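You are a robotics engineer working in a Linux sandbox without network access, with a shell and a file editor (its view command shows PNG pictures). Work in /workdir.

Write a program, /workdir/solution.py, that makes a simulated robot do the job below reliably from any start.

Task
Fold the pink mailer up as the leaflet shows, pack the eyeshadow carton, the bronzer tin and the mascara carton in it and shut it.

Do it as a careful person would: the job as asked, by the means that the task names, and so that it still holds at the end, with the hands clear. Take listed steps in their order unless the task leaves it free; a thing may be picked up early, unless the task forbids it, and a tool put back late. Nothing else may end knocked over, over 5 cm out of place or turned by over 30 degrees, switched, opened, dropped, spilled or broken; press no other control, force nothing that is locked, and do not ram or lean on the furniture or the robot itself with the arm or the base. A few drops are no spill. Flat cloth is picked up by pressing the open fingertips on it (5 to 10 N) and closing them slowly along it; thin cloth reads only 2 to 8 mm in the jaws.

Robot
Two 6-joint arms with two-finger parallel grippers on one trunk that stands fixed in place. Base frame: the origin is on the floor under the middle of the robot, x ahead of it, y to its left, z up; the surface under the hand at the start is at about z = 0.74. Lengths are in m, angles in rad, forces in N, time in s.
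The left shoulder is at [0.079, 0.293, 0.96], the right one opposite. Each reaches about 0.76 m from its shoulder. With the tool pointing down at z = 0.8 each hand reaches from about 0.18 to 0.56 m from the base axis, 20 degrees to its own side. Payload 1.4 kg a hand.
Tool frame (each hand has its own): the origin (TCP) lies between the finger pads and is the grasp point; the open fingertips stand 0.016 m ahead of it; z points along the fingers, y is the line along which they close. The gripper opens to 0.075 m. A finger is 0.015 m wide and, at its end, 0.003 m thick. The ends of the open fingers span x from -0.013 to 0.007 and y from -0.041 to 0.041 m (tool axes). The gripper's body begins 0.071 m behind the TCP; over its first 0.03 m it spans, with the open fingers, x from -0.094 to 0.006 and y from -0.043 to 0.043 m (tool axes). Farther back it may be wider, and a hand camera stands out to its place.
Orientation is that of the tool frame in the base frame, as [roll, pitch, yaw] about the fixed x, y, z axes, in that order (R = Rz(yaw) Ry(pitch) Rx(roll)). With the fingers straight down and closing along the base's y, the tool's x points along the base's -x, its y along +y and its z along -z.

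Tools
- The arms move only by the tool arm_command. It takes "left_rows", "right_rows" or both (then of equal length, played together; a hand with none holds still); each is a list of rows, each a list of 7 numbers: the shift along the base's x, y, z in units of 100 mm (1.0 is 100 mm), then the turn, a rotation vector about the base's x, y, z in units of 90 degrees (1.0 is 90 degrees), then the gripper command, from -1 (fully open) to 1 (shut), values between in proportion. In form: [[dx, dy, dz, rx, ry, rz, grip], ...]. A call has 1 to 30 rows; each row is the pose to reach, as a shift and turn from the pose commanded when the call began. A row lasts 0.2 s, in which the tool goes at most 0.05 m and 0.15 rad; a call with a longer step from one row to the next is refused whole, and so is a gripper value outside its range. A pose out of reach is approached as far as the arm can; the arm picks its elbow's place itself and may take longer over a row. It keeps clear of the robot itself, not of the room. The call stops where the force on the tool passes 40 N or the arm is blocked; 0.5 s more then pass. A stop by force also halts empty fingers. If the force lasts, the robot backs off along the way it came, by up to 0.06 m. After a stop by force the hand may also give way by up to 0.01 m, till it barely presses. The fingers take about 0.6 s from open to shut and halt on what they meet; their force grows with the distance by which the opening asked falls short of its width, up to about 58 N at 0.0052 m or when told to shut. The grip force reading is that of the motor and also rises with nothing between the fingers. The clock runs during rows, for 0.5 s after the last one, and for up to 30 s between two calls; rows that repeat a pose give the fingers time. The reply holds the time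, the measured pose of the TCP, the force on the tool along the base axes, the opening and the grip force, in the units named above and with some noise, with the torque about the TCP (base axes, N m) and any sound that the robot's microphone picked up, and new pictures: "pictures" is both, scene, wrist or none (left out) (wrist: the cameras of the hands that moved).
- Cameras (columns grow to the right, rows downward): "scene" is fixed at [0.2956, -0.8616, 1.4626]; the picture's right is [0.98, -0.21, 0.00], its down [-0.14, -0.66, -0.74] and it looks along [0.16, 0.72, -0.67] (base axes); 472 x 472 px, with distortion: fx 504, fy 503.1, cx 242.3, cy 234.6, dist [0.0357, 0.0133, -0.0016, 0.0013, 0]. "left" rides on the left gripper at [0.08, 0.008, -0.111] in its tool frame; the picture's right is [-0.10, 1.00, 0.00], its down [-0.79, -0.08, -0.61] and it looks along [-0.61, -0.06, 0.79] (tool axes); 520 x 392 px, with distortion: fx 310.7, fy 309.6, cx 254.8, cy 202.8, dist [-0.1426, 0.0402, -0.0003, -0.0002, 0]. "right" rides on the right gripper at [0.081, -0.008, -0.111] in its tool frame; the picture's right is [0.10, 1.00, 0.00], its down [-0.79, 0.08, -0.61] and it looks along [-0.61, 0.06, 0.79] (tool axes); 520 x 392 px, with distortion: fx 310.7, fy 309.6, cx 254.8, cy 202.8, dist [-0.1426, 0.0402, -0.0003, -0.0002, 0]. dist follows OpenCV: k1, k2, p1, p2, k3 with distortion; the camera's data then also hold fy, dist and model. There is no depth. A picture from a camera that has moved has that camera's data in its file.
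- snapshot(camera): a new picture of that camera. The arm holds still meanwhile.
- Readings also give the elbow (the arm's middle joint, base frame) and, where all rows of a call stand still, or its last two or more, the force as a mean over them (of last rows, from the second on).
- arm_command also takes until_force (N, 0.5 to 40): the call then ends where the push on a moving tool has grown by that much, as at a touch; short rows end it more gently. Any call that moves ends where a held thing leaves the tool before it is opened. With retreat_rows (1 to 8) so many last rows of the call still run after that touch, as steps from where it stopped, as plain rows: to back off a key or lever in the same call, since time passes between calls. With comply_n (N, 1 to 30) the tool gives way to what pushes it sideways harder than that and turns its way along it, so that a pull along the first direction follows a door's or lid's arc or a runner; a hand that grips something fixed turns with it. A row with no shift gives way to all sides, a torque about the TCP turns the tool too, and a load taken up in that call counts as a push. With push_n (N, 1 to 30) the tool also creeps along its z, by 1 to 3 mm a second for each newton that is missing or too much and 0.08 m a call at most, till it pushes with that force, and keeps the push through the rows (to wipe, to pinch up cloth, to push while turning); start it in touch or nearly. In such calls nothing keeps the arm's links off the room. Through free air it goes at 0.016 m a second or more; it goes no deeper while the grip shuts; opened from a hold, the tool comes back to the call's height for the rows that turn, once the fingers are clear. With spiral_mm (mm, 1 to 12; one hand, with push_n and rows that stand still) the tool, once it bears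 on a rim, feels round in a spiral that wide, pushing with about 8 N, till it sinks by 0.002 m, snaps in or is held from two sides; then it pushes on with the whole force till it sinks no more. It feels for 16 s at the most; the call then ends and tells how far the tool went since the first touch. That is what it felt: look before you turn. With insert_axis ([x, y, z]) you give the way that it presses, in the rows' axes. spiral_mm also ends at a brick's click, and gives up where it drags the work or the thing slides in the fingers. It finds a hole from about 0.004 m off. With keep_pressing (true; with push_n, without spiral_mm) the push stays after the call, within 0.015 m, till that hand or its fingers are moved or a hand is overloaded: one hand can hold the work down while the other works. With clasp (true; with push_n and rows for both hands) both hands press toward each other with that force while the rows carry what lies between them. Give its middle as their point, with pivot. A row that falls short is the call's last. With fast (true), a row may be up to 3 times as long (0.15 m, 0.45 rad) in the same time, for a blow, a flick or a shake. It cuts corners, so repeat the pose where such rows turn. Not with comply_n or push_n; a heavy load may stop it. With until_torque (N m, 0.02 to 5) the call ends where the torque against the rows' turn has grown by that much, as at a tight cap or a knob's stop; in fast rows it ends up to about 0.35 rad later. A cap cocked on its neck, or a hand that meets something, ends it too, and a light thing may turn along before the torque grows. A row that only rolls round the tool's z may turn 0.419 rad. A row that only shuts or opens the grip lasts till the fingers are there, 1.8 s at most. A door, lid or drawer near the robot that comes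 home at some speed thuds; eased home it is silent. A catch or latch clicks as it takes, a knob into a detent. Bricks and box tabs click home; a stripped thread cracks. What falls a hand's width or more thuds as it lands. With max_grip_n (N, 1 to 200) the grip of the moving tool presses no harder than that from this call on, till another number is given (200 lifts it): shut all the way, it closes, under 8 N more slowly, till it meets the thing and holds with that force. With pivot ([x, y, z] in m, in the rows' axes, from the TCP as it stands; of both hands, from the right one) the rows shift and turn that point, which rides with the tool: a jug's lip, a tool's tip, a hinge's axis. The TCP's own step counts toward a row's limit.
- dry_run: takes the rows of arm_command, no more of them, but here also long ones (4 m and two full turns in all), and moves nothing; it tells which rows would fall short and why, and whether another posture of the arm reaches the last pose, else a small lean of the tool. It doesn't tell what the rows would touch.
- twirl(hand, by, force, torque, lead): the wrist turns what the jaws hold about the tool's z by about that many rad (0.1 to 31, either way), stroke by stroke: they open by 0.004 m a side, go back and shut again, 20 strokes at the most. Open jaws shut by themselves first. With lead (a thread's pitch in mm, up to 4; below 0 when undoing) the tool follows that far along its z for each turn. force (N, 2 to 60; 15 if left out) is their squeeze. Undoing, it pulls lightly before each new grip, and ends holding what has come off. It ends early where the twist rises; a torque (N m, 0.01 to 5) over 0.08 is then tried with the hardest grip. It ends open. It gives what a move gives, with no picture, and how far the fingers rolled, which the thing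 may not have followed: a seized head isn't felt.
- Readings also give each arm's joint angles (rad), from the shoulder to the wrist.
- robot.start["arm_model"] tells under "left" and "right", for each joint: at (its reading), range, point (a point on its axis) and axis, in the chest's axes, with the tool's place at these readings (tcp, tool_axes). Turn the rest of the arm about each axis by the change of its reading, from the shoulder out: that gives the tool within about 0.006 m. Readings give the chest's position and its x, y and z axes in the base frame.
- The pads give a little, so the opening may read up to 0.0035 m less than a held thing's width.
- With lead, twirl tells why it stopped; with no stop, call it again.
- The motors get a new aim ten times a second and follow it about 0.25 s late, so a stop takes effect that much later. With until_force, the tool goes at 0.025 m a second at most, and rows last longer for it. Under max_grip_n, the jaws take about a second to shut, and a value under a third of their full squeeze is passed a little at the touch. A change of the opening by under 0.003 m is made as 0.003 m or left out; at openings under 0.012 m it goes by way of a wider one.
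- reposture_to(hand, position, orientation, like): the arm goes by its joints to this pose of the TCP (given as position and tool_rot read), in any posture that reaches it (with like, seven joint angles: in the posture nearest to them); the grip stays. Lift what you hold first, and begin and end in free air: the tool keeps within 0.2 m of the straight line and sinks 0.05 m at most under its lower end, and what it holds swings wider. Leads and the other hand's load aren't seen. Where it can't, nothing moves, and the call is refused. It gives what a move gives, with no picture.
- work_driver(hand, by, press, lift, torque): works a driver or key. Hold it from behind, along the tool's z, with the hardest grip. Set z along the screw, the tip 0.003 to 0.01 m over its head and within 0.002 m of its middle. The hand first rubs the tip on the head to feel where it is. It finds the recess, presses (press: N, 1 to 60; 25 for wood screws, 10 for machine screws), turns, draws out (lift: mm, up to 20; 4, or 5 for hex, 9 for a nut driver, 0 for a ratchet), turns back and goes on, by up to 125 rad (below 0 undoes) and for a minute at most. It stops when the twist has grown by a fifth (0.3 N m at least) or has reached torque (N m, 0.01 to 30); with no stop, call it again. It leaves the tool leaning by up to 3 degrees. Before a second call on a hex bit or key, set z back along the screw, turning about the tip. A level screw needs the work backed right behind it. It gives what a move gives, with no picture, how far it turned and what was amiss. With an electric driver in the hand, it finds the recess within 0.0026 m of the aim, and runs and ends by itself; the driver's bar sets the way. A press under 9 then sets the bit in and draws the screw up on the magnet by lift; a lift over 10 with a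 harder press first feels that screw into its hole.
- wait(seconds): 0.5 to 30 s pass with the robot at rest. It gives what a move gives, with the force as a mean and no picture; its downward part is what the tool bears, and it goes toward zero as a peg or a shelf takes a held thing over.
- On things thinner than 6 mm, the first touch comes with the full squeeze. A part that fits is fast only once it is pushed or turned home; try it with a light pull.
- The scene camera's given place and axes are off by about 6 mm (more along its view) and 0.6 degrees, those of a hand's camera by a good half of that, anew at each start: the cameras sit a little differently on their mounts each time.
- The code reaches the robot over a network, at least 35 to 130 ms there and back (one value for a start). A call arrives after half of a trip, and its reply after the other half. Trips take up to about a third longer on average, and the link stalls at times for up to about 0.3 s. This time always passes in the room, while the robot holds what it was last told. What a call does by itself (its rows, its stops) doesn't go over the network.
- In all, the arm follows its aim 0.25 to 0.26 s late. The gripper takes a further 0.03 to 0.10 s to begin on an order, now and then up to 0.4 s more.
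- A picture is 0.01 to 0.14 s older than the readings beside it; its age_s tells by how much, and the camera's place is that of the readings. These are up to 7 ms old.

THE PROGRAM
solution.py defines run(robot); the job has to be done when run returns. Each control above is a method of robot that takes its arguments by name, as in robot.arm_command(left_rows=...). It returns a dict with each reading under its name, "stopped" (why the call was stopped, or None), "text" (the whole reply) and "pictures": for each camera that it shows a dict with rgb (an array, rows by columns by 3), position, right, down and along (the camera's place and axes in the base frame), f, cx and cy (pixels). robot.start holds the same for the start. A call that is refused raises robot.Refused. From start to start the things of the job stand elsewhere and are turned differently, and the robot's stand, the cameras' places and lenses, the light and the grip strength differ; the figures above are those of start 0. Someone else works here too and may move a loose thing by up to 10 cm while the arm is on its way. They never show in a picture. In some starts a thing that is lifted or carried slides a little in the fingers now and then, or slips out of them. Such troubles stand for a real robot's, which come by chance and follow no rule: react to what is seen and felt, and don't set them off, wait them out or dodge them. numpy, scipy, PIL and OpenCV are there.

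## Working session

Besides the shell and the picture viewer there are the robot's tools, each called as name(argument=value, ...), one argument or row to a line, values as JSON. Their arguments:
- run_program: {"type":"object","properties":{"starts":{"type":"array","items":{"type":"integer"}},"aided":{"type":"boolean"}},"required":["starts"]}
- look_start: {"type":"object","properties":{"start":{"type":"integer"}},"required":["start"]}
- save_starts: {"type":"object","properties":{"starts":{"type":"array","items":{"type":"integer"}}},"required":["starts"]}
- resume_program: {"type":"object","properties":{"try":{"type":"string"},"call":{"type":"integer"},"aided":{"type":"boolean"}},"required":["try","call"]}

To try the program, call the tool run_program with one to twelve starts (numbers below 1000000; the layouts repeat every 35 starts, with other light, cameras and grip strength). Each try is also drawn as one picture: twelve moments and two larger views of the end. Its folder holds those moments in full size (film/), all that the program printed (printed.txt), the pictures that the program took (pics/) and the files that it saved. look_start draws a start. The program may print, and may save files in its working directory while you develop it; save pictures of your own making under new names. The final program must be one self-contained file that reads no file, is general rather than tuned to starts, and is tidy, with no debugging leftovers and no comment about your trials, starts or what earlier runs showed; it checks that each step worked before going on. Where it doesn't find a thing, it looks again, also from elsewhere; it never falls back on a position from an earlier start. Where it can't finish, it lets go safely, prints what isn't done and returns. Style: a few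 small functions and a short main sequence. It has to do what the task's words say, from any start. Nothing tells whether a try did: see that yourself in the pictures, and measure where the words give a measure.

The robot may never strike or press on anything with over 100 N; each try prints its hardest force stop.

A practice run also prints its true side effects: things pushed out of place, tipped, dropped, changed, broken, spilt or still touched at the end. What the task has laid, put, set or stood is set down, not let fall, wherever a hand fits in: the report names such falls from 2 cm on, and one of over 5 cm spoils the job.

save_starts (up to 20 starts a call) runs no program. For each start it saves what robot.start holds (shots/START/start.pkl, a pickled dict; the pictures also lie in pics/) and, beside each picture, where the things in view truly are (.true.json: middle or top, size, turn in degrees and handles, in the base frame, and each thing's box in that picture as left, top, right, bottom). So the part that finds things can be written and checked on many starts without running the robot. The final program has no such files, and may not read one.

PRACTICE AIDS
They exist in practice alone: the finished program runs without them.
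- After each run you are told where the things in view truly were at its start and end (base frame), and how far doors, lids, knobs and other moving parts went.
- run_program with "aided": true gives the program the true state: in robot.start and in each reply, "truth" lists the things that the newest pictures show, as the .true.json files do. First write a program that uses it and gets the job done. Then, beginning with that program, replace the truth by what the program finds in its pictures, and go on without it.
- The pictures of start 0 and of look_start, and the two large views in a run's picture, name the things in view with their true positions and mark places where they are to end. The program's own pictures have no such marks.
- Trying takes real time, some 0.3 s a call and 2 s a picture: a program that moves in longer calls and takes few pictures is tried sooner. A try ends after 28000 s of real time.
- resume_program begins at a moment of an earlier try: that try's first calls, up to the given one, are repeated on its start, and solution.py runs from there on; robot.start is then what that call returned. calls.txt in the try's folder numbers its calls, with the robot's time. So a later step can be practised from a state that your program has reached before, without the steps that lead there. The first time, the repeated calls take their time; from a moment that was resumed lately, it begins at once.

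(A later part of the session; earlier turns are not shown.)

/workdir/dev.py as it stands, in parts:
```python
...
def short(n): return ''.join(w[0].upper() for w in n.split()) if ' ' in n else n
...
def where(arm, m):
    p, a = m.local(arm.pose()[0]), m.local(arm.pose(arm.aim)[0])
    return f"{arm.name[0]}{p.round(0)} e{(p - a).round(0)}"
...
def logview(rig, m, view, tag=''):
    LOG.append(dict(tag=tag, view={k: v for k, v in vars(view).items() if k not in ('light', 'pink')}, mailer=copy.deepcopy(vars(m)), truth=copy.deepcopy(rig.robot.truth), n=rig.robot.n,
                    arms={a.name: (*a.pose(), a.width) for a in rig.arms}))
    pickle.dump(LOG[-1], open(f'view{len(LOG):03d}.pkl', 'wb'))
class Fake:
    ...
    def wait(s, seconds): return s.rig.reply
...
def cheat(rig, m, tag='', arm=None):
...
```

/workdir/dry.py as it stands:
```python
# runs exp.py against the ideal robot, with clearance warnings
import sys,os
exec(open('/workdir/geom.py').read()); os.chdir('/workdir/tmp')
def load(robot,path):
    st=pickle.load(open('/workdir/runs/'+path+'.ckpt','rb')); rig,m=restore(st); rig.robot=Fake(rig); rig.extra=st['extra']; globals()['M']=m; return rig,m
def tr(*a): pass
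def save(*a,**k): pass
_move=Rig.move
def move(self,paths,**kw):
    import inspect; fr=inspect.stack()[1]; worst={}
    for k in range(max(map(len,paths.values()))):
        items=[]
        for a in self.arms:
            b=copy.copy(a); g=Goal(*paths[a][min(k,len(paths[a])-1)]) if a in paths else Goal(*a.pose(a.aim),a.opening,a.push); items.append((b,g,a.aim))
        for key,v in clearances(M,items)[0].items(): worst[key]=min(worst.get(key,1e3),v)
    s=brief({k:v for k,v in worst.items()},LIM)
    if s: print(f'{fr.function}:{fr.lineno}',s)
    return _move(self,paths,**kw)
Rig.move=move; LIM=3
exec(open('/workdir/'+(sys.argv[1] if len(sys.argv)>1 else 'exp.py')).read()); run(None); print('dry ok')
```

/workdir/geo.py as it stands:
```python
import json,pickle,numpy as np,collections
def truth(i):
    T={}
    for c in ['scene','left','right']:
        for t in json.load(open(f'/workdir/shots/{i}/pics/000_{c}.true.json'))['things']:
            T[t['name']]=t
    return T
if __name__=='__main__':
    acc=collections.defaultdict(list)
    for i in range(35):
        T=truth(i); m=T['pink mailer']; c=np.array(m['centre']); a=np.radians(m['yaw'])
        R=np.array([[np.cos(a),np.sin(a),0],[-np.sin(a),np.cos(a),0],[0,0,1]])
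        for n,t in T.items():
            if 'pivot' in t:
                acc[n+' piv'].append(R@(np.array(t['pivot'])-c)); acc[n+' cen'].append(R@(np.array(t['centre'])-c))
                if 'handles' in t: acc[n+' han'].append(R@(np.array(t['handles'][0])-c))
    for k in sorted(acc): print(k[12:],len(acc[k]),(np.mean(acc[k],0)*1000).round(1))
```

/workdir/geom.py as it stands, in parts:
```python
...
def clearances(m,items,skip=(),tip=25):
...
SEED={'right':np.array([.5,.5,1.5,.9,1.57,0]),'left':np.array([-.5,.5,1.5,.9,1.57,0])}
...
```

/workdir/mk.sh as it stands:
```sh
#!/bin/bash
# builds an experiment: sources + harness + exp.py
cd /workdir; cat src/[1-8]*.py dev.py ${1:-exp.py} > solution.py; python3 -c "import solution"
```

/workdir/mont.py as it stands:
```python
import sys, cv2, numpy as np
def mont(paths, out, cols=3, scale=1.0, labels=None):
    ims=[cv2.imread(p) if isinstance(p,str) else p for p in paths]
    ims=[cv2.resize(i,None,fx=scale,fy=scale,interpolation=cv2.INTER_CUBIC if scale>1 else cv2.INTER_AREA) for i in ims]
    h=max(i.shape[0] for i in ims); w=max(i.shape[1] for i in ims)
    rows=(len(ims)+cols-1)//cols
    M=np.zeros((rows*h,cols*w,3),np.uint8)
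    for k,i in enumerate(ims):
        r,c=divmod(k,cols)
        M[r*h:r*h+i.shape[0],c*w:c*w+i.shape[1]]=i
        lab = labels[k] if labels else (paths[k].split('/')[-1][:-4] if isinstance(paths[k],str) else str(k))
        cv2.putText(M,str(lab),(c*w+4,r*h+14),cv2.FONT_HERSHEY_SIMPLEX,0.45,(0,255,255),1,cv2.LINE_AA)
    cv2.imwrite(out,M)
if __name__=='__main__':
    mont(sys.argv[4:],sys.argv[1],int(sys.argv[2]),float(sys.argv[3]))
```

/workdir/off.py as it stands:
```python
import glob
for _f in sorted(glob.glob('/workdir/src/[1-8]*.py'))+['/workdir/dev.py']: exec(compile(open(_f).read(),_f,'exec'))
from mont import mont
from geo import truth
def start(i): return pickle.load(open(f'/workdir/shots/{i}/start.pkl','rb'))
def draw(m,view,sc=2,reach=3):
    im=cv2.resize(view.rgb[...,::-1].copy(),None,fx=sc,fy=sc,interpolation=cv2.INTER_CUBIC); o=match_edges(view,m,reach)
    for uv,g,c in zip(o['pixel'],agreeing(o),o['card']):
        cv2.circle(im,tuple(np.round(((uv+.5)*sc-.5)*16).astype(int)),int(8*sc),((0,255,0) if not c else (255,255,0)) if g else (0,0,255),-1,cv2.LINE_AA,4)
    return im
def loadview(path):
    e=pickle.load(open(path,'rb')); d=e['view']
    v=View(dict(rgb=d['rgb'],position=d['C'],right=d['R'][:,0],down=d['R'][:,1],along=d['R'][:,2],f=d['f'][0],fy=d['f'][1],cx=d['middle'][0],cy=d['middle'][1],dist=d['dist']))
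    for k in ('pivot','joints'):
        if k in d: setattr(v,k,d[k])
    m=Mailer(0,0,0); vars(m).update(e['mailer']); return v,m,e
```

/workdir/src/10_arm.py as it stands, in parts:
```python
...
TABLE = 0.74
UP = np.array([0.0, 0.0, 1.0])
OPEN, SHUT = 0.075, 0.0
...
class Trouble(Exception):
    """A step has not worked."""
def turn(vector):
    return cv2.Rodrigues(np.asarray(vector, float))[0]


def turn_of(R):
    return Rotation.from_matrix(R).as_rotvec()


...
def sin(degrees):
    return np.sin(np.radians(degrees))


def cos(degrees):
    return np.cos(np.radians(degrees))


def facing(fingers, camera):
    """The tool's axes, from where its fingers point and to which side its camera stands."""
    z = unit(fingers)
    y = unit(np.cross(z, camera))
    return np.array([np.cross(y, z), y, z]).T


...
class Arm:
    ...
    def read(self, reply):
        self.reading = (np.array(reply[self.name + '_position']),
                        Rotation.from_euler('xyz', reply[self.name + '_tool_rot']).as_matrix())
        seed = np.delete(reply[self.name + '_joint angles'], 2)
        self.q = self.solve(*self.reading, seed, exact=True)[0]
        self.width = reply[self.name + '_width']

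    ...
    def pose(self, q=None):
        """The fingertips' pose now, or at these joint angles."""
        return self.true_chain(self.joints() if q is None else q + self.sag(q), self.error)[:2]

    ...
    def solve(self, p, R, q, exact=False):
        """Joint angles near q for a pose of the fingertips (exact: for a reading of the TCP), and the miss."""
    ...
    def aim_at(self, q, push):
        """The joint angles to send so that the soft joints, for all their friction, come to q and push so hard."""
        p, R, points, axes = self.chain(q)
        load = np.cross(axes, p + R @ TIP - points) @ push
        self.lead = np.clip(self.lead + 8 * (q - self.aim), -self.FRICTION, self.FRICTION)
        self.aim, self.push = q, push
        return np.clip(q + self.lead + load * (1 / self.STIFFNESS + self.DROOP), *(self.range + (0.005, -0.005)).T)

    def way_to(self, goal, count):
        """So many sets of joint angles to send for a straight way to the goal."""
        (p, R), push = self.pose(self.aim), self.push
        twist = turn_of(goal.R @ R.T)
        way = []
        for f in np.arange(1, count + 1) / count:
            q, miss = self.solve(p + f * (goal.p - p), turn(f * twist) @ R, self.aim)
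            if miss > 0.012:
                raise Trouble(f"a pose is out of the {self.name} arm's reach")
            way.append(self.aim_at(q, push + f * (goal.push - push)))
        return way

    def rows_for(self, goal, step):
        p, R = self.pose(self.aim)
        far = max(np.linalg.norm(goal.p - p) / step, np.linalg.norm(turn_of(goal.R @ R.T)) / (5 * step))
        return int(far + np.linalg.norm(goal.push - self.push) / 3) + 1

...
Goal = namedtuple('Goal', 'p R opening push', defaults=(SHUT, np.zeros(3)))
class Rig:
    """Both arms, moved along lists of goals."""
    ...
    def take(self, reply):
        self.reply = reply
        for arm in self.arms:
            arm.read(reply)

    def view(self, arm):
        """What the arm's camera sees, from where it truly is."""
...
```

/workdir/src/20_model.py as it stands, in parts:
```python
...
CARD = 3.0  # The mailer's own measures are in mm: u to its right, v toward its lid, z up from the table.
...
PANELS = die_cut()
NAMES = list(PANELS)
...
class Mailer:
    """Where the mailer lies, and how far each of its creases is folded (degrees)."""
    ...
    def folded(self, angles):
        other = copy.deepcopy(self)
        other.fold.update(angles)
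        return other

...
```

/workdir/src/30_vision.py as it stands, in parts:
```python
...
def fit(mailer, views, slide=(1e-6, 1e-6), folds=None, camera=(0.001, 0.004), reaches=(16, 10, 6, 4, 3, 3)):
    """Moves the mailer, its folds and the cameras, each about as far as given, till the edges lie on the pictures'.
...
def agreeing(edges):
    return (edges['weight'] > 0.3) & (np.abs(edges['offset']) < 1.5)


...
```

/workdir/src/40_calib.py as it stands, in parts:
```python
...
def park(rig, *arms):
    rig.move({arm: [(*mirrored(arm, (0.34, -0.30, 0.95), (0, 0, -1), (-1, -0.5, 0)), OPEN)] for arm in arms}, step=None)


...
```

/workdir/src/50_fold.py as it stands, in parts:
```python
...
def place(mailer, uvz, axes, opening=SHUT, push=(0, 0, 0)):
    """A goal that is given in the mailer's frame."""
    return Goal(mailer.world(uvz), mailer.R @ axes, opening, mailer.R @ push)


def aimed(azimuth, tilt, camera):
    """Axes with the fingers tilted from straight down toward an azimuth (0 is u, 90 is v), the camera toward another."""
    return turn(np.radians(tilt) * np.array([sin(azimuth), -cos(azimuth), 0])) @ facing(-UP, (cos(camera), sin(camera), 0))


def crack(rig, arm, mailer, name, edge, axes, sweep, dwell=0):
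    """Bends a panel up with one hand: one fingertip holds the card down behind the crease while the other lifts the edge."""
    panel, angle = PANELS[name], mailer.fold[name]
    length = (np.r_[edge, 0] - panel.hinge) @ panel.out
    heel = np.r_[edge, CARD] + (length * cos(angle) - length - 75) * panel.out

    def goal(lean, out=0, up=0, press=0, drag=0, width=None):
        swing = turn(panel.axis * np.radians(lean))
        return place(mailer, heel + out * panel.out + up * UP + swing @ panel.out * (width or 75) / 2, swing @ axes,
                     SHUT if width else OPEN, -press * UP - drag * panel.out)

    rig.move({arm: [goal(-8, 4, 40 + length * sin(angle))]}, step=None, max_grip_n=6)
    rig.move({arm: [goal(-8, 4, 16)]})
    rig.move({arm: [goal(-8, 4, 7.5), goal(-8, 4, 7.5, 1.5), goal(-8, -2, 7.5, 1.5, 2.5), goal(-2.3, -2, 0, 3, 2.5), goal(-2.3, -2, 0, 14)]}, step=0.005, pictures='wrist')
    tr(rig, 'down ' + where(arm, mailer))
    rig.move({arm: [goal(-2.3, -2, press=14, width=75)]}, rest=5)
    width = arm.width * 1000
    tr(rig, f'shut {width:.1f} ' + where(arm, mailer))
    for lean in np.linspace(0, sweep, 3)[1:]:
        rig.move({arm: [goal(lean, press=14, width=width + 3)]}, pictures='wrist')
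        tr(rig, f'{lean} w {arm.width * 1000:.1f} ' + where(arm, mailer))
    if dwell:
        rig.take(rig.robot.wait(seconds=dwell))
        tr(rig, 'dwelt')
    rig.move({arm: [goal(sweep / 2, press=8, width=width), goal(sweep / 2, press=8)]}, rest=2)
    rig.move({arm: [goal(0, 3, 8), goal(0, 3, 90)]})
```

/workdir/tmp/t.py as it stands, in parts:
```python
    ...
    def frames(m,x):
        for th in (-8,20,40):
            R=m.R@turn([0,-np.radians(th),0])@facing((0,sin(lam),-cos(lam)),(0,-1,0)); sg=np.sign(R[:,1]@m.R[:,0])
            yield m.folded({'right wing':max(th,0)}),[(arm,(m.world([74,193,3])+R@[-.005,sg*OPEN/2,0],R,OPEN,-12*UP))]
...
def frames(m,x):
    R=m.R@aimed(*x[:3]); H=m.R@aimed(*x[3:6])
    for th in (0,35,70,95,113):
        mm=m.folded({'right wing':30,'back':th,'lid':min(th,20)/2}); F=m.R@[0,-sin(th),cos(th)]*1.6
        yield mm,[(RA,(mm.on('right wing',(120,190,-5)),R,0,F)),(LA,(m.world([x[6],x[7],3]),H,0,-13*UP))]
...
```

```bash
cd /workdir
cat >> src/50_fold.py <<'EOF'


def behind(mailer, folds, name, spot, axes, force=0, gap=0):
    """The goal of a fingertip that pushes on a panel's outer face while the creases are folded so."""
    R, t = (each[NAMES.index(name)] for each in mailer.folded(folds).frames())
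    return Goal(t + R @ np.r_[spot, -3 - gap] / 1000, mailer.R @ axes, SHUT, force * R[:, 2])


def aside(mailer, goal, shift):
    """The goal, so many mm away along the mailer's axes, and without its push."""
    return Goal(goal.p + mailer.R @ shift / 1000, goal.R, goal.opening)


def bracing(hold, goals):
    """The holding hand's goals while the other one goes through these."""
    return [hold._replace(push=hold.push - 0.5 * goal.push * (1, 1, 0)) for goal in goals]


def take_hold(rig, arm, mailer, spot, axes):
    """Presses the floor down with shut fingertips."""
    hold = place(mailer, (*spot, CARD), axes, SHUT, -16 * UP)
    rig.move({arm: [aside(mailer, hold, -110 * axes[:, 2])]}, step=None, max_grip_n=30)
    rig.move({arm: [aside(mailer, hold, -10 * axes[:, 2]), aside(mailer, hold, (0, 0, 0)), hold]})
    return hold


def let_go(rig, arm, mailer, hold):
    rig.move({arm: [aside(mailer, hold, (0, 0, 0)), Goal(hold.p - 0.11 * hold.R[:, 2], hold.R)]})


def fold_back(rig, mailer, top):
    left, right = rig.arms
    hold = take_hold(rig, left, mailer, (-10, -42), aimed(90, 22, 180))
    tr(rig, 'held')

    def goal(angle, force=0, gap=0):
        return behind(mailer, {'back': angle}, 'right wing', (118, 192), aimed(174, 59, -87), force, gap)

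    first = goal(4)
    rig.move({right: [aside(mailer, first, (50, 0, 70))]}, step=None, max_grip_n=30)
    rig.move({right: [aside(mailer, first, (50, 0, 8)), first]})
    tr(rig, 'under ' + where(right, mailer))
    for angles in ((15, 30, 45), (60, 75, 90), (100, 110)):
        path = [goal(angle, 1.6) for angle in angles]
        rig.move({right: path, left: bracing(hold, path)})
        tr(rig, f'{angles[-1]} ' + where(right, mailer))
    rig.move({left: [aside(mailer, hold, (0, 0, 0)), aside(mailer, hold, (-30, -10, 25)), aside(mailer, hold, (-170, -10, 110))]})
    tr(rig, 'left ' + where(right, mailer))
    for angle in (125, 140, 148):
        rig.move({right: [goal(angle, 1.6)]})
        tr(rig, f'{angle} ' + where(right, mailer))
    save(rig, mailer, 'over')
    press = [behind(mailer, {'back': angle}, 'back', (-20, 110), aimed(0, 10, 200), force) for angle, force in ((135, 0), (142, 4), (top, 14))]
    rig.move({left: [aside(mailer, press[0], (-60, 0, 150))]}, step=None)
    rig.move({left: [aside(mailer, press[0], (0, 0, 40))] + [each._replace(push=-np.linalg.norm(each.push) * UP) for each in press]})
    tr(rig, 'pressed ' + where(left, mailer))
    rig.take(rig.robot.wait(seconds=10))
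    tr(rig, 'dwelt ' + where(left, mailer))
    rig.move({left: [press[0], aside(mailer, press[0], (0, 0, 40)), aside(mailer, press[0], (-200, 0, 150))]})
    rig.move({right: [goal(angle) for angle in (125, 110, 95, 80, 72)]})
    rig.move({right: [aside(mailer, goal(72), (70, 0, 40))]})


def fold_front(rig, mailer, top):
    left, right = rig.arms
    hold = take_hold(rig, left, mailer, (-60, 28), aimed(30, 28, -150))

    def goal(angle, force=0):
        lean = np.interp(angle, (20, 70, 150), (15, 25, 15))
        goal = behind(mailer, {'front': angle}, 'front', (55, np.interp(angle, (20, 75), (-120, -108))),
                      facing((-0.45, sin(lean), -cos(lean)), (1, 0, 0)), force, np.interp(angle, (20, 75), (25, 0)))
        goal.p[2] = max(goal.p[2], TABLE + 0.005)
        return goal

    first = goal(mailer.fold['front'])
    rig.move({right: [aside(mailer, first, (0, -10, 90))]}, step=None, max_grip_n=30)
    rig.move({right: [aside(mailer, first, (0, -10, 0)), first]})
    for path in ([goal(angle, 3)._replace(push=mailer.R @ (0, 4, 1)) for angle in (mailer.fold['front'], 35, 50)], [goal(angle, 3.5) for angle in (70, 90, 110, 130)], [goal(140, 4), goal(top, 12)]):
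        rig.move({right: path, left: bracing(hold, path)})
        tr(rig, 'front ' + where(right, mailer))
    rig.take(rig.robot.wait(seconds=10))
    tr(rig, 'dwelt ' + where(right, mailer))
    path = [goal(angle) for angle in (130, 110, 90, 72)]
    rig.move({right: path, left: bracing(hold, path)})
    rig.move({right: [aside(mailer, path[-1], (0, -10, 90))]})
    let_go(rig, left, mailer, hold)
EOF
python3 - <<'EOF'
s=open('/workdir/dry.py').read()
s=s.replace("_move=Rig.move","""_behind=behind; FOLDS={}
def behind(m,folds,*a,**k):
    g=_behind(m,folds,*a,**k); FOLDS[tuple(g.p[:2].round(5))]=folds; return g
_move=Rig.move""").replace("        for key,v in clearances(M,items)[0].items(): worst[key]=min(worst.get(key,1e3),v)",
"""        for b,g,q in items:
            if b.name in [a.name for a in paths]: M.fold.update(FOLDS.get(tuple(g.p[:2].round(5)),{}))
        for key,v in clearances(M,items)[0].items(): worst[key]=min(worst.get(key,1e3),v)""")
open('/workdir/dry.py','w').write(s)
EOF
cat > exp.py <<'EOF'
def run(robot):
    rig, m = load(robot, '011_start19/cal')
    L, a = rig.arms
    crack(rig,a,m,'front',(35,-127.2),aimed(0,0,0),34,6); m.fold['front']=20; cheat(rig,m,'front',a)
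    crack(rig,a,m,'back',(119,123.3),aimed(0,0,180),48,6); m.fold['back']=20; cheat(rig,m,'ear',a); save(rig,m,'cracked')
    fold_back(rig,m,150); m.fold['back']=88; cheat(rig,m,'back',a); save(rig,m,'back')
    park(rig,L,a)
    fold_front(rig,m,150); m.fold['front']=88; cheat(rig,m,'front',a); save(rig,m,'front')
EOF
python3 dry.py 2>&1| tail -30; ./mk.sh
```

```text
fold_back:83 r:lim=-12
Traceback (most recent call last):
  File "/workdir/dry.py", line 25, in <module>
    exec(open('/workdir/'+(sys.argv[1] if len(sys.argv)>1 else 'exp.py')).read()); run(None); print('dry ok')
                                                                                   ~~~^^^^^^
  File "<string>", line 6, in run
  File "/workdir/src/50_fold.py", line 83, in fold_back
    rig.move({right: [aside(mailer, first, (50, 0, 70))]}, step=None, max_grip_n=30)
    ~~~~~~~~^^^^^^^^^^^^^^^^^^^^^^^^^^^^^^^^^^^^^^^^^^^^^^^^^^^^^^^^^^^^^^^^^^^^^^^^
  File "/workdir/dry.py", line 23, in move
    return _move(self,paths,**kw)
  File "/workdir/src/10_arm.py", line 202, in move
    for knots in zip(*(arm.way_to(goal, count) for arm, goal in goals.items())):
                 ~~~^^^^^^^^^^^^^^^^^^^^^^^^^^^^^^^^^^^^^^^^^^^^^^^^^^^^^^^^^^^
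  File "/workdir/src/10_arm.py", line 202, in <genexpr>
    for knots in zip(*(arm.way_to(goal, count) for arm, goal in goals.items())):
                       ~~~~~~~~~~^^^^^^^^^^^^^
  File "/workdir/dev.py", line 75, in way_checked
    out = _way(self, goal, count); p, R = self.pose(self.aim); e = np.linalg.norm(p - goal.p); an = np.degrees(np.linalg.norm(turn_of(R @ goal.R.T)))
  File "/workdir/src/10_arm.py", line 164, in way_to
    raise Trouble(f"a pose is out of the {self.name} arm's reach")
Trouble: a pose is out of the right arm's reach
```

```bash
cd /workdir && cat > tmp/x.py <<'EOF'
exec(open('/workdir/geom.py').read())
for xc in (.345,.385):
  for az,tilt,cam in ((174,59,-87),(160,59,-100),(150,59,-110),(140,59,-120),(150,50,-110)):
      out=[];q=SEED['right']
      for th in (90,60,30,15,4,90,110,125,140,150):
        m=Mailer(xc,0,-90).folded({'back':th,'front':20})
        g=behind(m,{},'right wing',(118,192),aimed(az,tilt,cam),1.6)
        c,(q,)=clearances(m,[(RA,g,q if th!=90 else SEED['right'])],skip=('right wing',)); k=min(c,key=c.get); out.append(f'{th}:{k[2:]}{c[k]:.0f}')
      print(xc,az,tilt,' '.join(out))
EOF
python3 tmp/x.py
```

```text
0.345 174 59 90:lid48 60:lid49 30:lid49 15:table44 4:table18 90:lid48 110:lid48 125:lid48 140:plat25 150:plat11
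0.345 160 59 90:lid47 60:lid49 30:lid49 15:table44 4:table18 90:lid47 110:lid46 125:plat24 140:plat-2 150:plat-15
0.345 150 59 90:lid44 60:lid47 30:lid47 15:table44 4:table18 90:lid44 110:plat39 125:plat7 140:plat-15 150:plat-15
0.345 140 59 90:lid43 60:lid46 30:lid46 15:table44 4:table18 90:lid43 110:plat26 125:plat-6 140:plat-15 150:lim-27
0.345 150 50 90:lid42 60:lid45 30:lid46 15:lid45 4:table24 90:lid42 110:lid41 125:plat11 140:plat-15 150:plat-15
0.385 174 59 90:lid48 60:lid49 30:lid49 15:table44 4:table18 90:lid48 110:lid48 125:lid48 140:lid49 150:lid50
0.385 160 59 90:lid47 60:lid49 30:lid49 15:table44 4:table18 90:lid47 110:lid46 125:lid46 140:plat38 150:plat25
0.385 150 59 90:lid44 60:lid47 30:lid47 15:table44 4:table18 90:lid44 110:lid43 125:lid43 140:plat20 150:plat7
0.385 140 59 90:lid43 60:lid46 30:lid46 15:table44 4:table18 90:lid43 110:lid41 125:plat34 140:plat7 150:plat-6
0.385 150 50 90:lid42 60:lid45 30:lid46 15:lid45 4:table24 90:lid42 110:lid41 125:lid41 140:plat25 150:plat11
```

```bash
cd /workdir && python3 - <<'EOF'
s=open('/workdir/src/10_arm.py').read()
old=s[s.index("    def way_to"):s.index("    def rows_for")]
new='''    def way_to(self, goal, count):
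        """So many sets of joint angles to send for a straight way to the goal."""
        (p, R), push = self.pose(self.aim), self.push
        twist, way = turn_of(goal.R @ R.T), []
        for f in np.arange(1, count + 1) / count:
            target = p + f * (goal.p - p), turn(f * twist) @ R
            q, miss = self.solve(*target, self.aim)
            if miss > 0.001 and count == 1:
                q, miss = min((q, miss), self.solve(*target, self.zero), key=lambda each: each[1])
            if miss > 0.012:
                raise Trouble(f"a pose is out of the {self.name} arm's reach")
            way.append(self.aim_at(q, push + f * (goal.push - push)))
        return way

'''
open('/workdir/src/10_arm.py','w').write(s.replace(old,new))
s=open('/workdir/src/50_fold.py').read()
s=s.replace("aside(mailer, first, (50, 0, 70))","aside(mailer, first, (50, -20, 70))")
open('/workdir/src/50_fold.py','w').write(s)
EOF
python3 dry.py 2>&1| tail -30; ./mk.sh
```

```text
fold_back:84 r:RW=3
Traceback (most recent call last):
  File "/workdir/dry.py", line 25, in <module>
    exec(open('/workdir/'+(sys.argv[1] if len(sys.argv)>1 else 'exp.py')).read()); run(None); print('dry ok')
                                                                                   ~~~^^^^^^
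  File "<string>", line 6, in run
  File "/workdir/src/50_fold.py", line 84, in fold_back
    rig.move({right: [aside(mailer, first, (50, 0, 8)), first]})
    ~~~~~~~~^^^^^^^^^^^^^^^^^^^^^^^^^^^^^^^^^^^^^^^^^^^^^^^^^^^^
  File "/workdir/dry.py", line 23, in move
    return _move(self,paths,**kw)
  File "/workdir/src/10_arm.py", line 204, in move
    for knots in zip(*(arm.way_to(goal, count) for arm, goal in goals.items())):
                 ~~~^^^^^^^^^^^^^^^^^^^^^^^^^^^^^^^^^^^^^^^^^^^^^^^^^^^^^^^^^^^
  File "/workdir/src/10_arm.py", line 204, in <genexpr>
    for knots in zip(*(arm.way_to(goal, count) for arm, goal in goals.items())):
                       ~~~~~~~~~~^^^^^^^^^^^^^
  File "/workdir/dev.py", line 75, in way_checked
    out = _way(self, goal, count); p, R = self.pose(self.aim); e = np.linalg.norm(p - goal.p); an = np.degrees(np.linalg.norm(turn_of(R @ goal.R.T)))
  File "/workdir/src/10_arm.py", line 166, in way_to
    raise Trouble(f"a pose is out of the {self.name} arm's reach")
Trouble: a pose is out of the right arm's reach
```

```bash
cd /workdir && python3 - <<'EOF'
s=open('/workdir/src/50_fold.py').read()
s=s.replace("""        return behind(mailer, {'back': angle}, 'right wing', (118, 192), aimed(174, 59, -87), force, gap)""",
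"""        azimuth = np.interp(angle, (20, 90), (150, 176))
        return behind(mailer, {'back': angle}, 'right wing', (118, 192), aimed(azimuth, 59, azimuth + 97), force, gap)""")
s=s.replace("(50, -20, 70)","(50, -25, 70)").replace("(50, 0, 8)","(45, -25, 8)")
open('/workdir/src/50_fold.py','w').write(s)
EOF
python3 dry.py 2>&1| tail -30; ./mk.sh
```

```text
fold_back:89 r:RW=-1
fold_back:89 r:RW=-1
fold_back:89 r:RW=-1
fold_back:91 r:RW=-1
fold_back:94 r:RW=0
fold_back:94 r:RW=3
fold_back:99 r:RW=-1
fold_back:103 r:RW=-1
fold_back:104 r:RW=-1
take_hold:66 l:linkcard=-9 l:lid=-1
fold_front:120 l:linkcard=-9 l:lid=-1
fold_front:121 l:linkcard=-9 l:lid=-1 r:front=1 r:plat=1
fold_front:123 l:linkcard=-9 l:lid=-1 r:front=1
fold_front:123 l:linkcard=-9 l:lid=-1 r:front=3
fold_front:123 l:linkcard=-9 hands=-3 l:lid=-1
fold_front:128 l:linkcard=-9 l:lid=-1 r:front=3
fold_front:129 l:linkcard=-9 l:lid=-1
let_go:71 l:linkcard=-9 l:lid=-1
dry ok
```

```bash
cd /workdir && python3 - <<'EOF'
s=open('/workdir/src/50_fold.py').read()
s=s.replace("(-60, 28), aimed(30, 28, -150)","(-60, 30), aimed(0, 22, -100)").replace("(-10, -42), aimed(90, 22, 180)","(-10, -10), aimed(80, 20, 185)")
s=s.replace("(100, 110)):","(100, 107)):").replace("aside(mailer, hold, (-30, -10, 25)), aside(mailer, hold, (-170, -10, 110))","aside(mailer, hold, (0, -25, 72)), aside(mailer, hold, (-190, -45, 100))")
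open('/workdir/src/50_fold.py','w').write(s)
EOF
cat > exp.py <<'EOF'
def run(robot):
    rig, m = load(robot, '011_start19/cal')
    L, a = rig.arms
    crack(rig,a,m,'front',(35,-127.2),aimed(0,0,0),34,6); m.fold['front']=20; cheat(rig,m,'front',a)
    fold_front(rig,m,150); m.fold['front']=88; cheat(rig,m,'front',a); park(rig,L); save(rig,m,'front')
    crack(rig,a,m,'back',(119,123.3),aimed(0,0,180),46,6); m.fold['back']=20; cheat(rig,m,'ear',a); save(rig,m,'cracked')
    fold_back(rig,m,150); m.fold['back']=88; cheat(rig,m,'back',a); save(rig,m,'back')
EOF
python3 dry.py 2>&1| tail -30 | grep -v 'r:RW=.\?.$'; ./mk.sh
```

```text
fold_front:121 r:front=1 r:plat=1
fold_front:123 r:front=1
fold_front:123 r:front=3
fold_front:128 r:front=3
crack:29 r:lim=-1503
crack:37 r:RFE=-1
take_hold:66 l:front=-1
fold_back:84 l:front=-1
fold_back:85 l:front=-1
fold_back:89 r:RW=-1 l:front=-1
fold_back:89 r:RW=-1 l:front=-1
fold_back:89 r:RW=-1 l:front=-1
fold_back:91 r:RW=-1 l:front=-1
dry ok
```

```bash
cd /workdir && sed -i 's/park(rig,L); save(rig,m,.front.)/park(rig,L,a); save(rig,m,"front")/' exp.py && sed -i 's/goal(-8, 4, 40 + length \* sin(angle))/goal(-8, 4, 90)/' src/50_fold.py && python3 dry.py 2>&1| tail -3; ./mk.sh
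```

```text
fold_back:103 r:RW=-1
fold_back:104 r:RW=-1
dry ok
```

resume_program(
  try="011_start19",
  call=26,
  aided=true,
)

```text
start 19: the program crashed; ended at 137 s after 16 calls; force stops 0; side effects: gift is still touched; picture: runs/026_start19/film.png
truly, at the start (base frame, m): pink mailer middle [0.379, -0.035, 0.741], turned -87.0 degrees; eyeshadow carton middle [0.289, 0.272, 0.748], turned 73.0 degrees; pink mailer inside top [0.383, -0.035, 0.743], turned -87.0 degrees; bronzer tin middle [0.4, 0.297, 0.748], turned -75.0 degrees; mascara carton middle [0.331, -0.357, 0.749], turned -54.0 degrees; pink mailer right front ear middle [0.295, -0.16, 0.741], turned to -0.0 degrees (shut 90.0, open 0.0); pink mailer left front ear middle [0.283, 0.08, 0.741], turned to -0.0 degrees (shut 90.0, open 0.0); pink mailer left wall top middle [0.37, 0.137, 0.741], turned to 0.0 degrees (shut 90.0, open 0.0); pink mailer left outer wall middle [0.372, 0.099, 0.741], turned to -0.0 degrees (shut 90.0, open 0.0); pink mailer left inner wall middle [0.368, 0.176, 0.741], turned to 0.0 degrees (shut 90.0, open 0.0); pink mailer right outer wall middle [0.386, -0.169, 0.741], turned to -0.0 degrees (shut 90.0, open 0.0); pink mailer front wall middle [0.288, -0.04, 0.741], turned to 0.0 degrees (shut 90.0, open 0.0); pink mailer right wall top middle [0.388, -0.208, 0.741], turned to 0.0 degrees (shut 90.0, open 0.0); pink mailer right inner wall middle [0.39, -0.246, 0.741], turned to 0.0 degrees (shut 90.0, open 0.0); pink mailer left back ear middle [0.464, 0.089, 0.741], turned to 0.0 degrees (shut 90.0, open 0.0); pink mailer right back ear middle [0.476, -0.15, 0.741], turned to 0.0 degrees (shut 90.0, open 0.0)
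truly, at the end (base frame, m): pink mailer middle [0.372, -0.039, 0.741], turned -88.0 degrees; eyeshadow carton middle [0.289, 0.272, 0.748], turned 73.0 degrees; pink mailer inside top [0.376, -0.039, 0.743], turned -88.0 degrees; bronzer tin middle [0.4, 0.297, 0.748], turned -75.0 degrees; pink mailer left outer wall middle [0.366, 0.095, 0.742], turned to 0.0 degrees (shut 90.0, open 0.0); pink mailer left back ear middle [0.458, 0.085, 0.742], turned to 0.0 degrees (shut 90.0, open 0.0); pink mailer right front ear middle [0.286, -0.163, 0.743], turned to 0.0 degrees (shut 90.0, open 0.0); pink mailer front wall middle [0.28, -0.043, 0.743], turned to 3.1 degrees (shut 90.0, open 0.0); pink mailer back wall middle [0.464, -0.035, 0.741], turned to -0.0 degrees (shut 90.0, open 0.0); pink mailer left wall top middle [0.365, 0.134, 0.742], turned to 0.0 degrees (shut 90.0, open 0.0); pink mailer left front ear middle [0.276, 0.077, 0.743], turned to -0.0 degrees (shut 90.0, open 0.0); pink mailer left inner wall middle [0.363, 0.172, 0.742], turned to -0.0 degrees (shut 90.0, open 0.0); pink mailer left lid wing middle [0.549, 0.081, 0.742], turned to 0.0 degrees (shut 90.0, open 0.0); pink mailer right outer wall middle [0.377, -0.173, 0.742], turned to 0.0 degrees (shut 90.0, open 0.0); pink mailer lid middle [0.554, -0.032, 0.742], turned to 0.0 degrees (shut 90.0, open 0.0); pink mailer right wall top middle [0.379, -0.212, 0.742], turned to 0.0 degrees (shut 90.0, open 0.0)
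truly, parts that move: pink mailer right front ear turns from 90 (shut) to 0 (open) degrees: -0 at the start, -0 to -0 on the way, 0 at the end; pink mailer left front ear turns from 90 (shut) to 0 (open) degrees: -0 at the start, -0 to -0 on the way, -0 at the end; pink mailer left wall top turns from 90 (shut) to 0 (open) degrees: 0 at the start, 0 to 0 on the way, 0 at the end; pink mailer left outer wall turns from 90 (shut) to 0 (open) degrees: -0 at the start, -0 to 0.1 on the way, 0 at the end; pink mailer left inner wall turns from 90 (shut) to 0 (open) degrees: 0 at the start, 0 to 0 on the way, -0 at the end; pink mailer right outer wall turns from 90 (shut) to 0 (open) degrees: -0 at the start, -0 to -0 on the way, 0 at the end; pink mailer front wall turns from 90 (shut) to 0 (open) degrees: 0 at the start, 0 to 18.3 on the way, 3.1 at the end; pink mailer right wall top turns from 90 (shut) to 0 (open) degrees: 0 at the start, 0 to 0 on the way, 0 at the end
down r[ 33. -84.  -0.] e[-2.  4. -2.] 0.385,-0.034,0.742 y-87.0 t0 
shut 72.9 r[ 33. -84.  -0.] e[-2.  3. -2.] 0.385,-0.034,0.742 y-87.0 t0 
17.0 w 72.3 r[ 35. -83.  11.] e[-0.  6. -3.] 0.385,-0.034,0.741 y-87.0 t0 FW=18
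34.0 w 54.3 r[ 34. -73.  17.] e[-1. 11. -7.] 0.386,-0.034,0.742 y-87.0 t0 FW=3
dwelt 0.381,-0.033,0.742 y-87.0 t0 FW=3
== front 0.372,-0.039,0.742 y-88.0 t0 FW=3
Traceback (most recent call last):
  File "solution.py", line 878, in run
    fold_front(rig,m,150); m.fold['front']=88; cheat(rig,m,'front',a); park(rig,L,a); save(rig,m,"front")
    ~~~~~~~~~~^^^^^^^^^^^
  File "solution.py", line 771, in fold_front
    rig.move({right: [aside(mailer, first, (0, -10, 0)), first]})
    ~~~~~~~~^^^^^^^^^^^^^^^^^^^^^^^^^^^^^^^^^^^^^^^^^^^^^^^^^^^^^
  File "solution.py", line 212, in move
    self.play({arm: each[first:first + 30] for arm, each in rows.items()},
    ~~~~~~~~~^^^^^^^^^^^^^^^^^^^^^^^^^^^^^^^^^^^^^^^^^^^^^^^^^^^^^^^^^^^^^
  File "solution.py", line 230, in play
    raise Trouble(fault)
<run_path>.Trouble: right hand out of reach, approached as far as the arm can: row 4 (row 4: the arm would meet the robot's body; short by 0.014 m and 0.0 rad)
```

```bash
cd /workdir && python3 - <<'EOF'
s=open('/workdir/src/50_fold.py').read()
s=s.replace("step=None, max_grip_n=6)","step=None, max_grip_n=8)")
s=s.replace("goal(-2.3, -2, 0, 14)]}, step=0.005, pictures='wrist')","goal(-3, -2, 0, 16, 2.5)]}, step=0.005)")
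s=s.replace("goal(-2.3, -2, press=14, width=75)","goal(-3, -2, 0, 16, 2.5, 75)")
s=s.replace("[goal(lean, press=14, width=width + 3)]}, pictures='wrist')","[goal(lean, -2, 0, 16, 2.5, width)]})")
s=s.replace("(15, 25, 15))","(6, 25, 15))")
open('/workdir/src/50_fold.py','w').write(s)
EOF
cat > exp.py <<'EOF'
def run(robot):
    rig, m = load(robot, '011_start19/cal')
    L, a = rig.arms
    for k in range(3):
        crack(rig,a,m,'front',(35,-127.2),aimed(0,0,0),33,5); m.fold['front']+=16; cheat(rig,m,'front',a)
        if m.fold['front']>26: break
    fold_front(rig,m,150); m.fold['front']=88; cheat(rig,m,'front',a); park(rig,L,a); save(rig,m,"front")
    crack(rig,a,m,'back',(119,123.3),aimed(0,0,180),46,6); m.fold['back']=20; cheat(rig,m,'ear',a); save(rig,m,'cracked')
    fold_back(rig,m,150); m.fold['back']=88; cheat(rig,m,'back',a); save(rig,m,'back')
EOF
python3 dry.py 2>&1| grep -v 'RW=\|front='; ./mk.sh
```

```text
dry ok
```

resume_program(
  try="011_start19",
  call=26,
  aided=true,
)

```text
start 19: the program crashed; ended at 207 s after 45 calls; force stops 0; side effects: gift right back ear is still touched; picture: runs/027_start19/film.png
truly, at the start (base frame, m): pink mailer middle [0.379, -0.035, 0.741], turned -87.0 degrees; eyeshadow carton middle [0.289, 0.272, 0.748], turned 73.0 degrees; pink mailer inside top [0.383, -0.035, 0.743], turned -87.0 degrees; bronzer tin middle [0.4, 0.297, 0.748], turned -75.0 degrees; mascara carton middle [0.331, -0.357, 0.749], turned -54.0 degrees; pink mailer right front ear middle [0.295, -0.16, 0.741], turned to -0.0 degrees (shut 90.0, open 0.0); pink mailer left front ear middle [0.283, 0.08, 0.741], turned to -0.0 degrees (shut 90.0, open 0.0); pink mailer left wall top middle [0.37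, 0.137, 0.741], turned to 0.0 degrees (shut 90.0, open 0.0); pink mailer left outer wall middle [0.372, 0.099, 0.741], turned to -0.0 degrees (shut 90.0, open 0.0); pink mailer left inner wall middle [0.368, 0.176, 0.741], turned to 0.0 degrees (shut 90.0, open 0.0); pink mailer right outer wall middle [0.386, -0.169, 0.741], turned to -0.0 degrees (shut 90.0, open 0.0); pink mailer front wall middle [0.288, -0.04, 0.741], turned to 0.0 degrees (shut 90.0, open 0.0); pink mailer right wall top middle [0.388, -0.208, 0.741], turned to 0.0 degrees (shut 90.0, open 0.0); pink mailer right inner wall middle [0.39, -0.246, 0.741], turned to 0.0 degrees (shut 90.0, open 0.0); pink mailer left back ear middle [0.464, 0.089, 0.741], turned to 0.0 degrees (shut 90.0, open 0.0); pink mailer right back ear middle [0.476, -0.15, 0.741], turned to 0.0 degrees (shut 90.0, open 0.0)
truly, at the end (base frame, m): pink mailer middle [0.379, -0.037, 0.741], turned -87.0 degrees; eyeshadow carton middle [0.289, 0.272, 0.748], turned 73.0 degrees; pink mailer inside top [0.383, -0.037, 0.743], turned -87.0 degrees; bronzer tin middle [0.4, 0.297, 0.748], turned -75.0 degrees; mascara carton middle [0.331, -0.357, 0.749], turned -54.0 degrees; pink mailer right back ear middle [0.477, -0.152, 0.742], turned to -0.0 degrees (shut 90.0, open 0.0); pink mailer right outer wall middle [0.387, -0.171, 0.742], turned to 0.1 degrees (shut 90.0, open 0.0); pink mailer right wall top middle [0.389, -0.209, 0.742], turned to 0.0 degrees (shut 90.0, open 0.0); pink mailer right inner wall middle [0.392, -0.248, 0.742], turned to 0.0 degrees (shut 90.0, open 0.0); pink mailer right front ear middle [0.323, -0.16, 0.775], turned to -8.7 degrees (shut 90.0, open 0.0); pink mailer right lid wing middle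 [0.568, -0.14, 0.742], turned to -0.0 degrees (shut 90.0, open 0.0); pink mailer back wall middle [0.471, -0.031, 0.742], turned to 0.0 degrees (shut 90.0, open 0.0); pink mailer front wall middle [0.32, -0.04, 0.777], turned to 84.7 degrees (shut 90.0, open 0.0); pink mailer lid middle [0.562, -0.026, 0.742], turned to -0.0 degrees (shut 90.0, open 0.0); pink mailer left back ear middle [0.463, 0.088, 0.742], turned to 0.0 degrees (shut 90.0, open 0.0); pink mailer tuck flap middle [0.648, -0.021, 0.742], turned to 0.2 degrees (shut 90.0, open 0.0)
truly, parts that move: pink mailer right front ear turns from 90 (shut) to 0 (open) degrees: -0 at the start, -21.1 to -0 on the way, -8.7 at the end; pink mailer left front ear turns from 90 (shut) to 0 (open) degrees: -0 at the start, -21.1 to -0 on the way, -8.8 at the end; pink mailer left wall top turns from 90 (shut) to 0 (open) degrees: 0 at the start, 0 to 0 on the way, -0 at the end; pink mailer left outer wall turns from 90 (shut) to 0 (open) degrees: -0 at the start, -0 to -0 on the way, -0 at the end; pink mailer left inner wall turns from 90 (shut) to 0 (open) degrees: 0 at the start, 0 to 0 on the way, 0 at the end; pink mailer right outer wall turns from 90 (shut) to 0 (open) degrees: -0 at the start, -0 to 0.1 on the way, 0.1 at the end; pink mailer front wall turns from 90 (shut) to 0 (open) degrees: 0 at the start, 0 to 144.2 on the way, 84.7 at the end; pink mailer right wall top turns from 90 (shut) to 0 (open) degrees: 0 at the start, 0 to 0 on the way, 0 at the end
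42 y-87.0 t0 
16.5 w 59.7 r[ 35. -87.  14.] e[ 0. -9.  2.] 0.386,-0.034,0.741 y-87.0 t0 FW=20
33.0 w 59.7 r[ 35. -83.  25.] e[ 0. -7.  6.] 0.386,-0.034,0.741 y-87.0 t0 FW=36
dwelt 0.386,-0.034,0.741 y-87.0 t0 FW=36
== front 0.387,-0.034,0.742 y-87.0 t0 FW=13
down r[ 36. -87.  -0.] e[ 1. -1. -1.] 0.388,-0.033,0.742 y-87.0 t0 FW=13
shut 67.5 r[ 37. -89.  -0.] e[ 2. -3. -1.] 0.389,-0.033,0.742 y-87.0 t0 FW=14
16.5 w 65.7 r[ 38. -88.  12.] e[ 3. -7. -0.] 0.389,-0.033,0.741 y-87.0 t0 FW=34
33.0 w 65.4 r[ 38. -83.  22.] e[ 3. -7.  0.] 0.389,-0.033,0.741 y-87.0 t0 FW=50
dwelt 0.389,-0.033,0.741 y-87.0 t0 FW=50
== front 0.390,-0.033,0.742 y-87.0 t0 FW=26
front r[ 58. -95.  38.] e[3. 9. 2.] 0.391,-0.034,0.742 y-86.0 t0 FW=54
front r[ 57. -29.  41.] e[ 2. -3. -2.] 0.395,-0.035,0.741 y-84.0 t0 FW=121
front r[ 56. -16.  30.] e[ 1. -3.  1.] 0.395,-0.035,0.741 y-84.0 t0 FW=142 LFE=-13 RFE=-13
dwelt r[ 56. -15.  29.] e[ 1. -1. -1.] 0.395,-0.035,0.741 y-84.0 t0 FW=144 LFE=-21 RFE=-21
== front 0.395,-0.035,0.741 y-84.0 t0 FW=86 LFE=-9 RFE=-9
[ckpt front call 65 t=186]
down r[118.  82.   2.] e[-1. -1.  1.] 0.390,-0.033,0.742 y-85.0 t0 FW=85 LFE=-9? RFE=-9
shut 61.8 r[118.  89.   1.] e[-1.  5. -0.] 0.390,-0.033,0.742 y-85.0 t0 FW=85 LFE=-9? RFE=-9
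23.0 w 7.5 r[123.  47.   3.] e[  4. -27. -12.] 0.379,-0.037,0.742 y-87.0 t0 FW=85 LFE=-9? RFE=-9
Traceback (most recent call last):
  File "solution.py", line 881, in run
    crack(rig,a,m,'back',(119,123.3),aimed(0,0,180),46,6); m.fold['back']=20; cheat(rig,m,'ear',a); save(rig,m,'cracked')
    ~~~~~^^^^^^^^^^^^^^^^^^^^^^^^^^^^^^^^^^^^^^^^^^^^^^^^
  File "solution.py", line 687, in crack
    rig.move({arm: [goal(lean, -2, 0, 16, 2.5, width)]})
    ~~~~~~~~^^^^^^^^^^^^^^^^^^^^^^^^^^^^^^^^^^^^^^^^^^^^
  File "solution.py", line 212, in move
    self.play({arm: each[first:first + 30] for arm, each in rows.items()},
    ~~~~~~~~~^^^^^^^^^^^^^^^^^^^^^^^^^^^^^^^^^^^^^^^^^^^^^^^^^^^^^^^^^^^^^
  File "solution.py", line 230, in play
    raise Trouble(fault)
<run_path>.Trouble: stopped in row 5 (right hand): the arm was blocked; the commanded pose is now the measured one
```

```bash
cd /workdir
cat > tmp/x.py <<'EOF'
exec(open('/workdir/off.py').read())
ims=[]
for f in ('027_start19/view001','027_start19/view003','025_start19/view001'):
    v,m,e=loadview('runs/'+f+'.pkl'); T=e['truth']; t=T['pink mailer']
    print(f,t['centre'],t['yaw'],{short(k):x['now'] for k,x in T.items() if abs(x.get('now',0))>1},'prior',m.centre.round(3),round(m.yaw,1),m.fold['front'])
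    (ed,),cov=fit(m,[v],slide=(.01,.05),folds={'front':15,'right front ear':10,'left front ear':10,'back':10})
    print('  ',m.centre.round(4),round(m.yaw,2),{short(k):round(x,1) for k,x in m.fold.items() if abs(x)>1},agreeing(ed).sum(),len(ed['panel']))
    ims.append(draw(m,v,1))
mont(ims,'tmp/a.png',3)
EOF
python3 tmp/x.py
```

```text
027_start19/view001 [0.387, -0.034, 0.742] -87.0 {'FW': 13.3} prior [ 0.367 -0.035  0.74 ] -87.1 15.999999992470244
   [ 0.373  -0.0347  0.74  ] -87.0 {'front': np.float64(13.1)} 150 219
027_start19/view003 [0.395, -0.035, 0.741] -84.0 {'RFE': -8.8, 'LFE': -8.8, 'FW': 85.5} prior [ 0.378 -0.034  0.74 ] -87.0 88
   [ 0.3827 -0.0349  0.74  ] -83.83 {'front': np.float64(84.6), 'LFE': np.float64(-7.7)} 222 285Traceback (most recent call last):
  File "/workdir/tmp/x.py", line 4, in <module>
    v,m,e=loadview('runs/'+f+'.pkl'); T=e['truth']; t=T['pink mailer']
          ~~~~~~~~^^^^^^^^^^^^^^^^^^
  File "<string>", line 12, in loadview
FileNotFoundError: [Errno 2] No such file or directory: 'runs/025_start19/view001.pkl'
```

View /workdir/tmp/a.png

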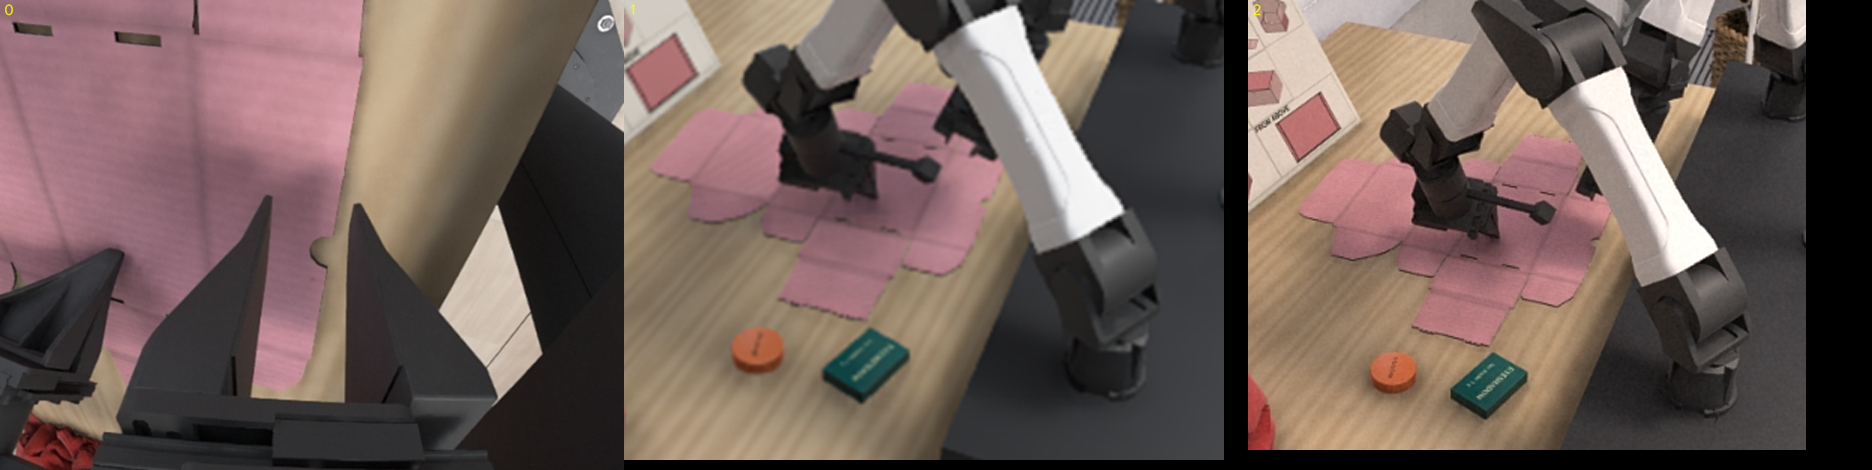

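```bash
cd /workdir
cat > exp.py <<'EOF'
def run(robot):
    rig, m = load(robot, '027_start19/front')
    L, arm = rig.arms; mailer=m
    panel=PANELS['back']; axes=aimed(0,0,180)
    for u,lean0,G,P in ((119,-3,8,16),(119,0,8,16),(119,2,8,16),(119,0,5,16),(113,0,8,16),(119,0,8,22)):
        edge=(u,123.5); heel = np.r_[edge, CARD] - 75 * panel.out
        def goal(lean, out=0, up=0, press=0, drag=0, width=None):
            swing = turn(panel.axis * np.radians(lean))
            return place(mailer, heel + out * panel.out + up * UP + swing @ panel.out * (width or 75) / 2, swing @ axes, SHUT if width else OPEN, -press * UP - drag * panel.out)
        rig.move({arm: [goal(-8, 4, 90)]}, step=None, max_grip_n=G,rest=1,pictures='wrist')
        v=rig.view(arm); logview(rig,m,v); fit(m,[v],slide=(.01,.05),folds={'back':3}); print('---',u,lean0,G,P,m.centre.round(4),round(m.yaw,1),round(m.fold['back'],1))
        if abs(m.fold['back'])>4: break
        rig.move({arm: [goal(-8, 4, 16)]})
        rig.move({arm: [goal(-8, 4, 7.5), goal(-8, 4, 7.5, 1.5)]},step=.005); s=where(arm,m)
        rig.move({arm: [goal(-8, -2, 7.5, 1.5, 2.5)]},step=.005); s+=' > '+where(arm,m)
        rig.move({arm: [goal(-2.3, -2, 0, 3, 2.5), goal(lean0, -2, 0, P, 2.5)]}, step=0.005,pictures='wrist'); print(s+' > '+where(arm,m))
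        rig.move({arm: [goal(lean0, -2, 0, P, 2.5, 75)]}, rest=5); width = arm.width * 1000; s=f'shut {width:.1f} {where(arm,m)}'
        rig.move({arm: [goal(17, -2, 0, P, 2.5, width)]},pictures='wrist'); tr(rig,s+f' > {arm.width*1000:.1f} {where(arm,m)}')
        rig.move({arm: [goal(4, -2, 0, 8, 0, width),goal(4,-2,0,8)]},rest=2); rig.move({arm:[goal(0,0,8),goal(0,0,40)]})
EOF
./mk.sh
```

```text
(no output)
```

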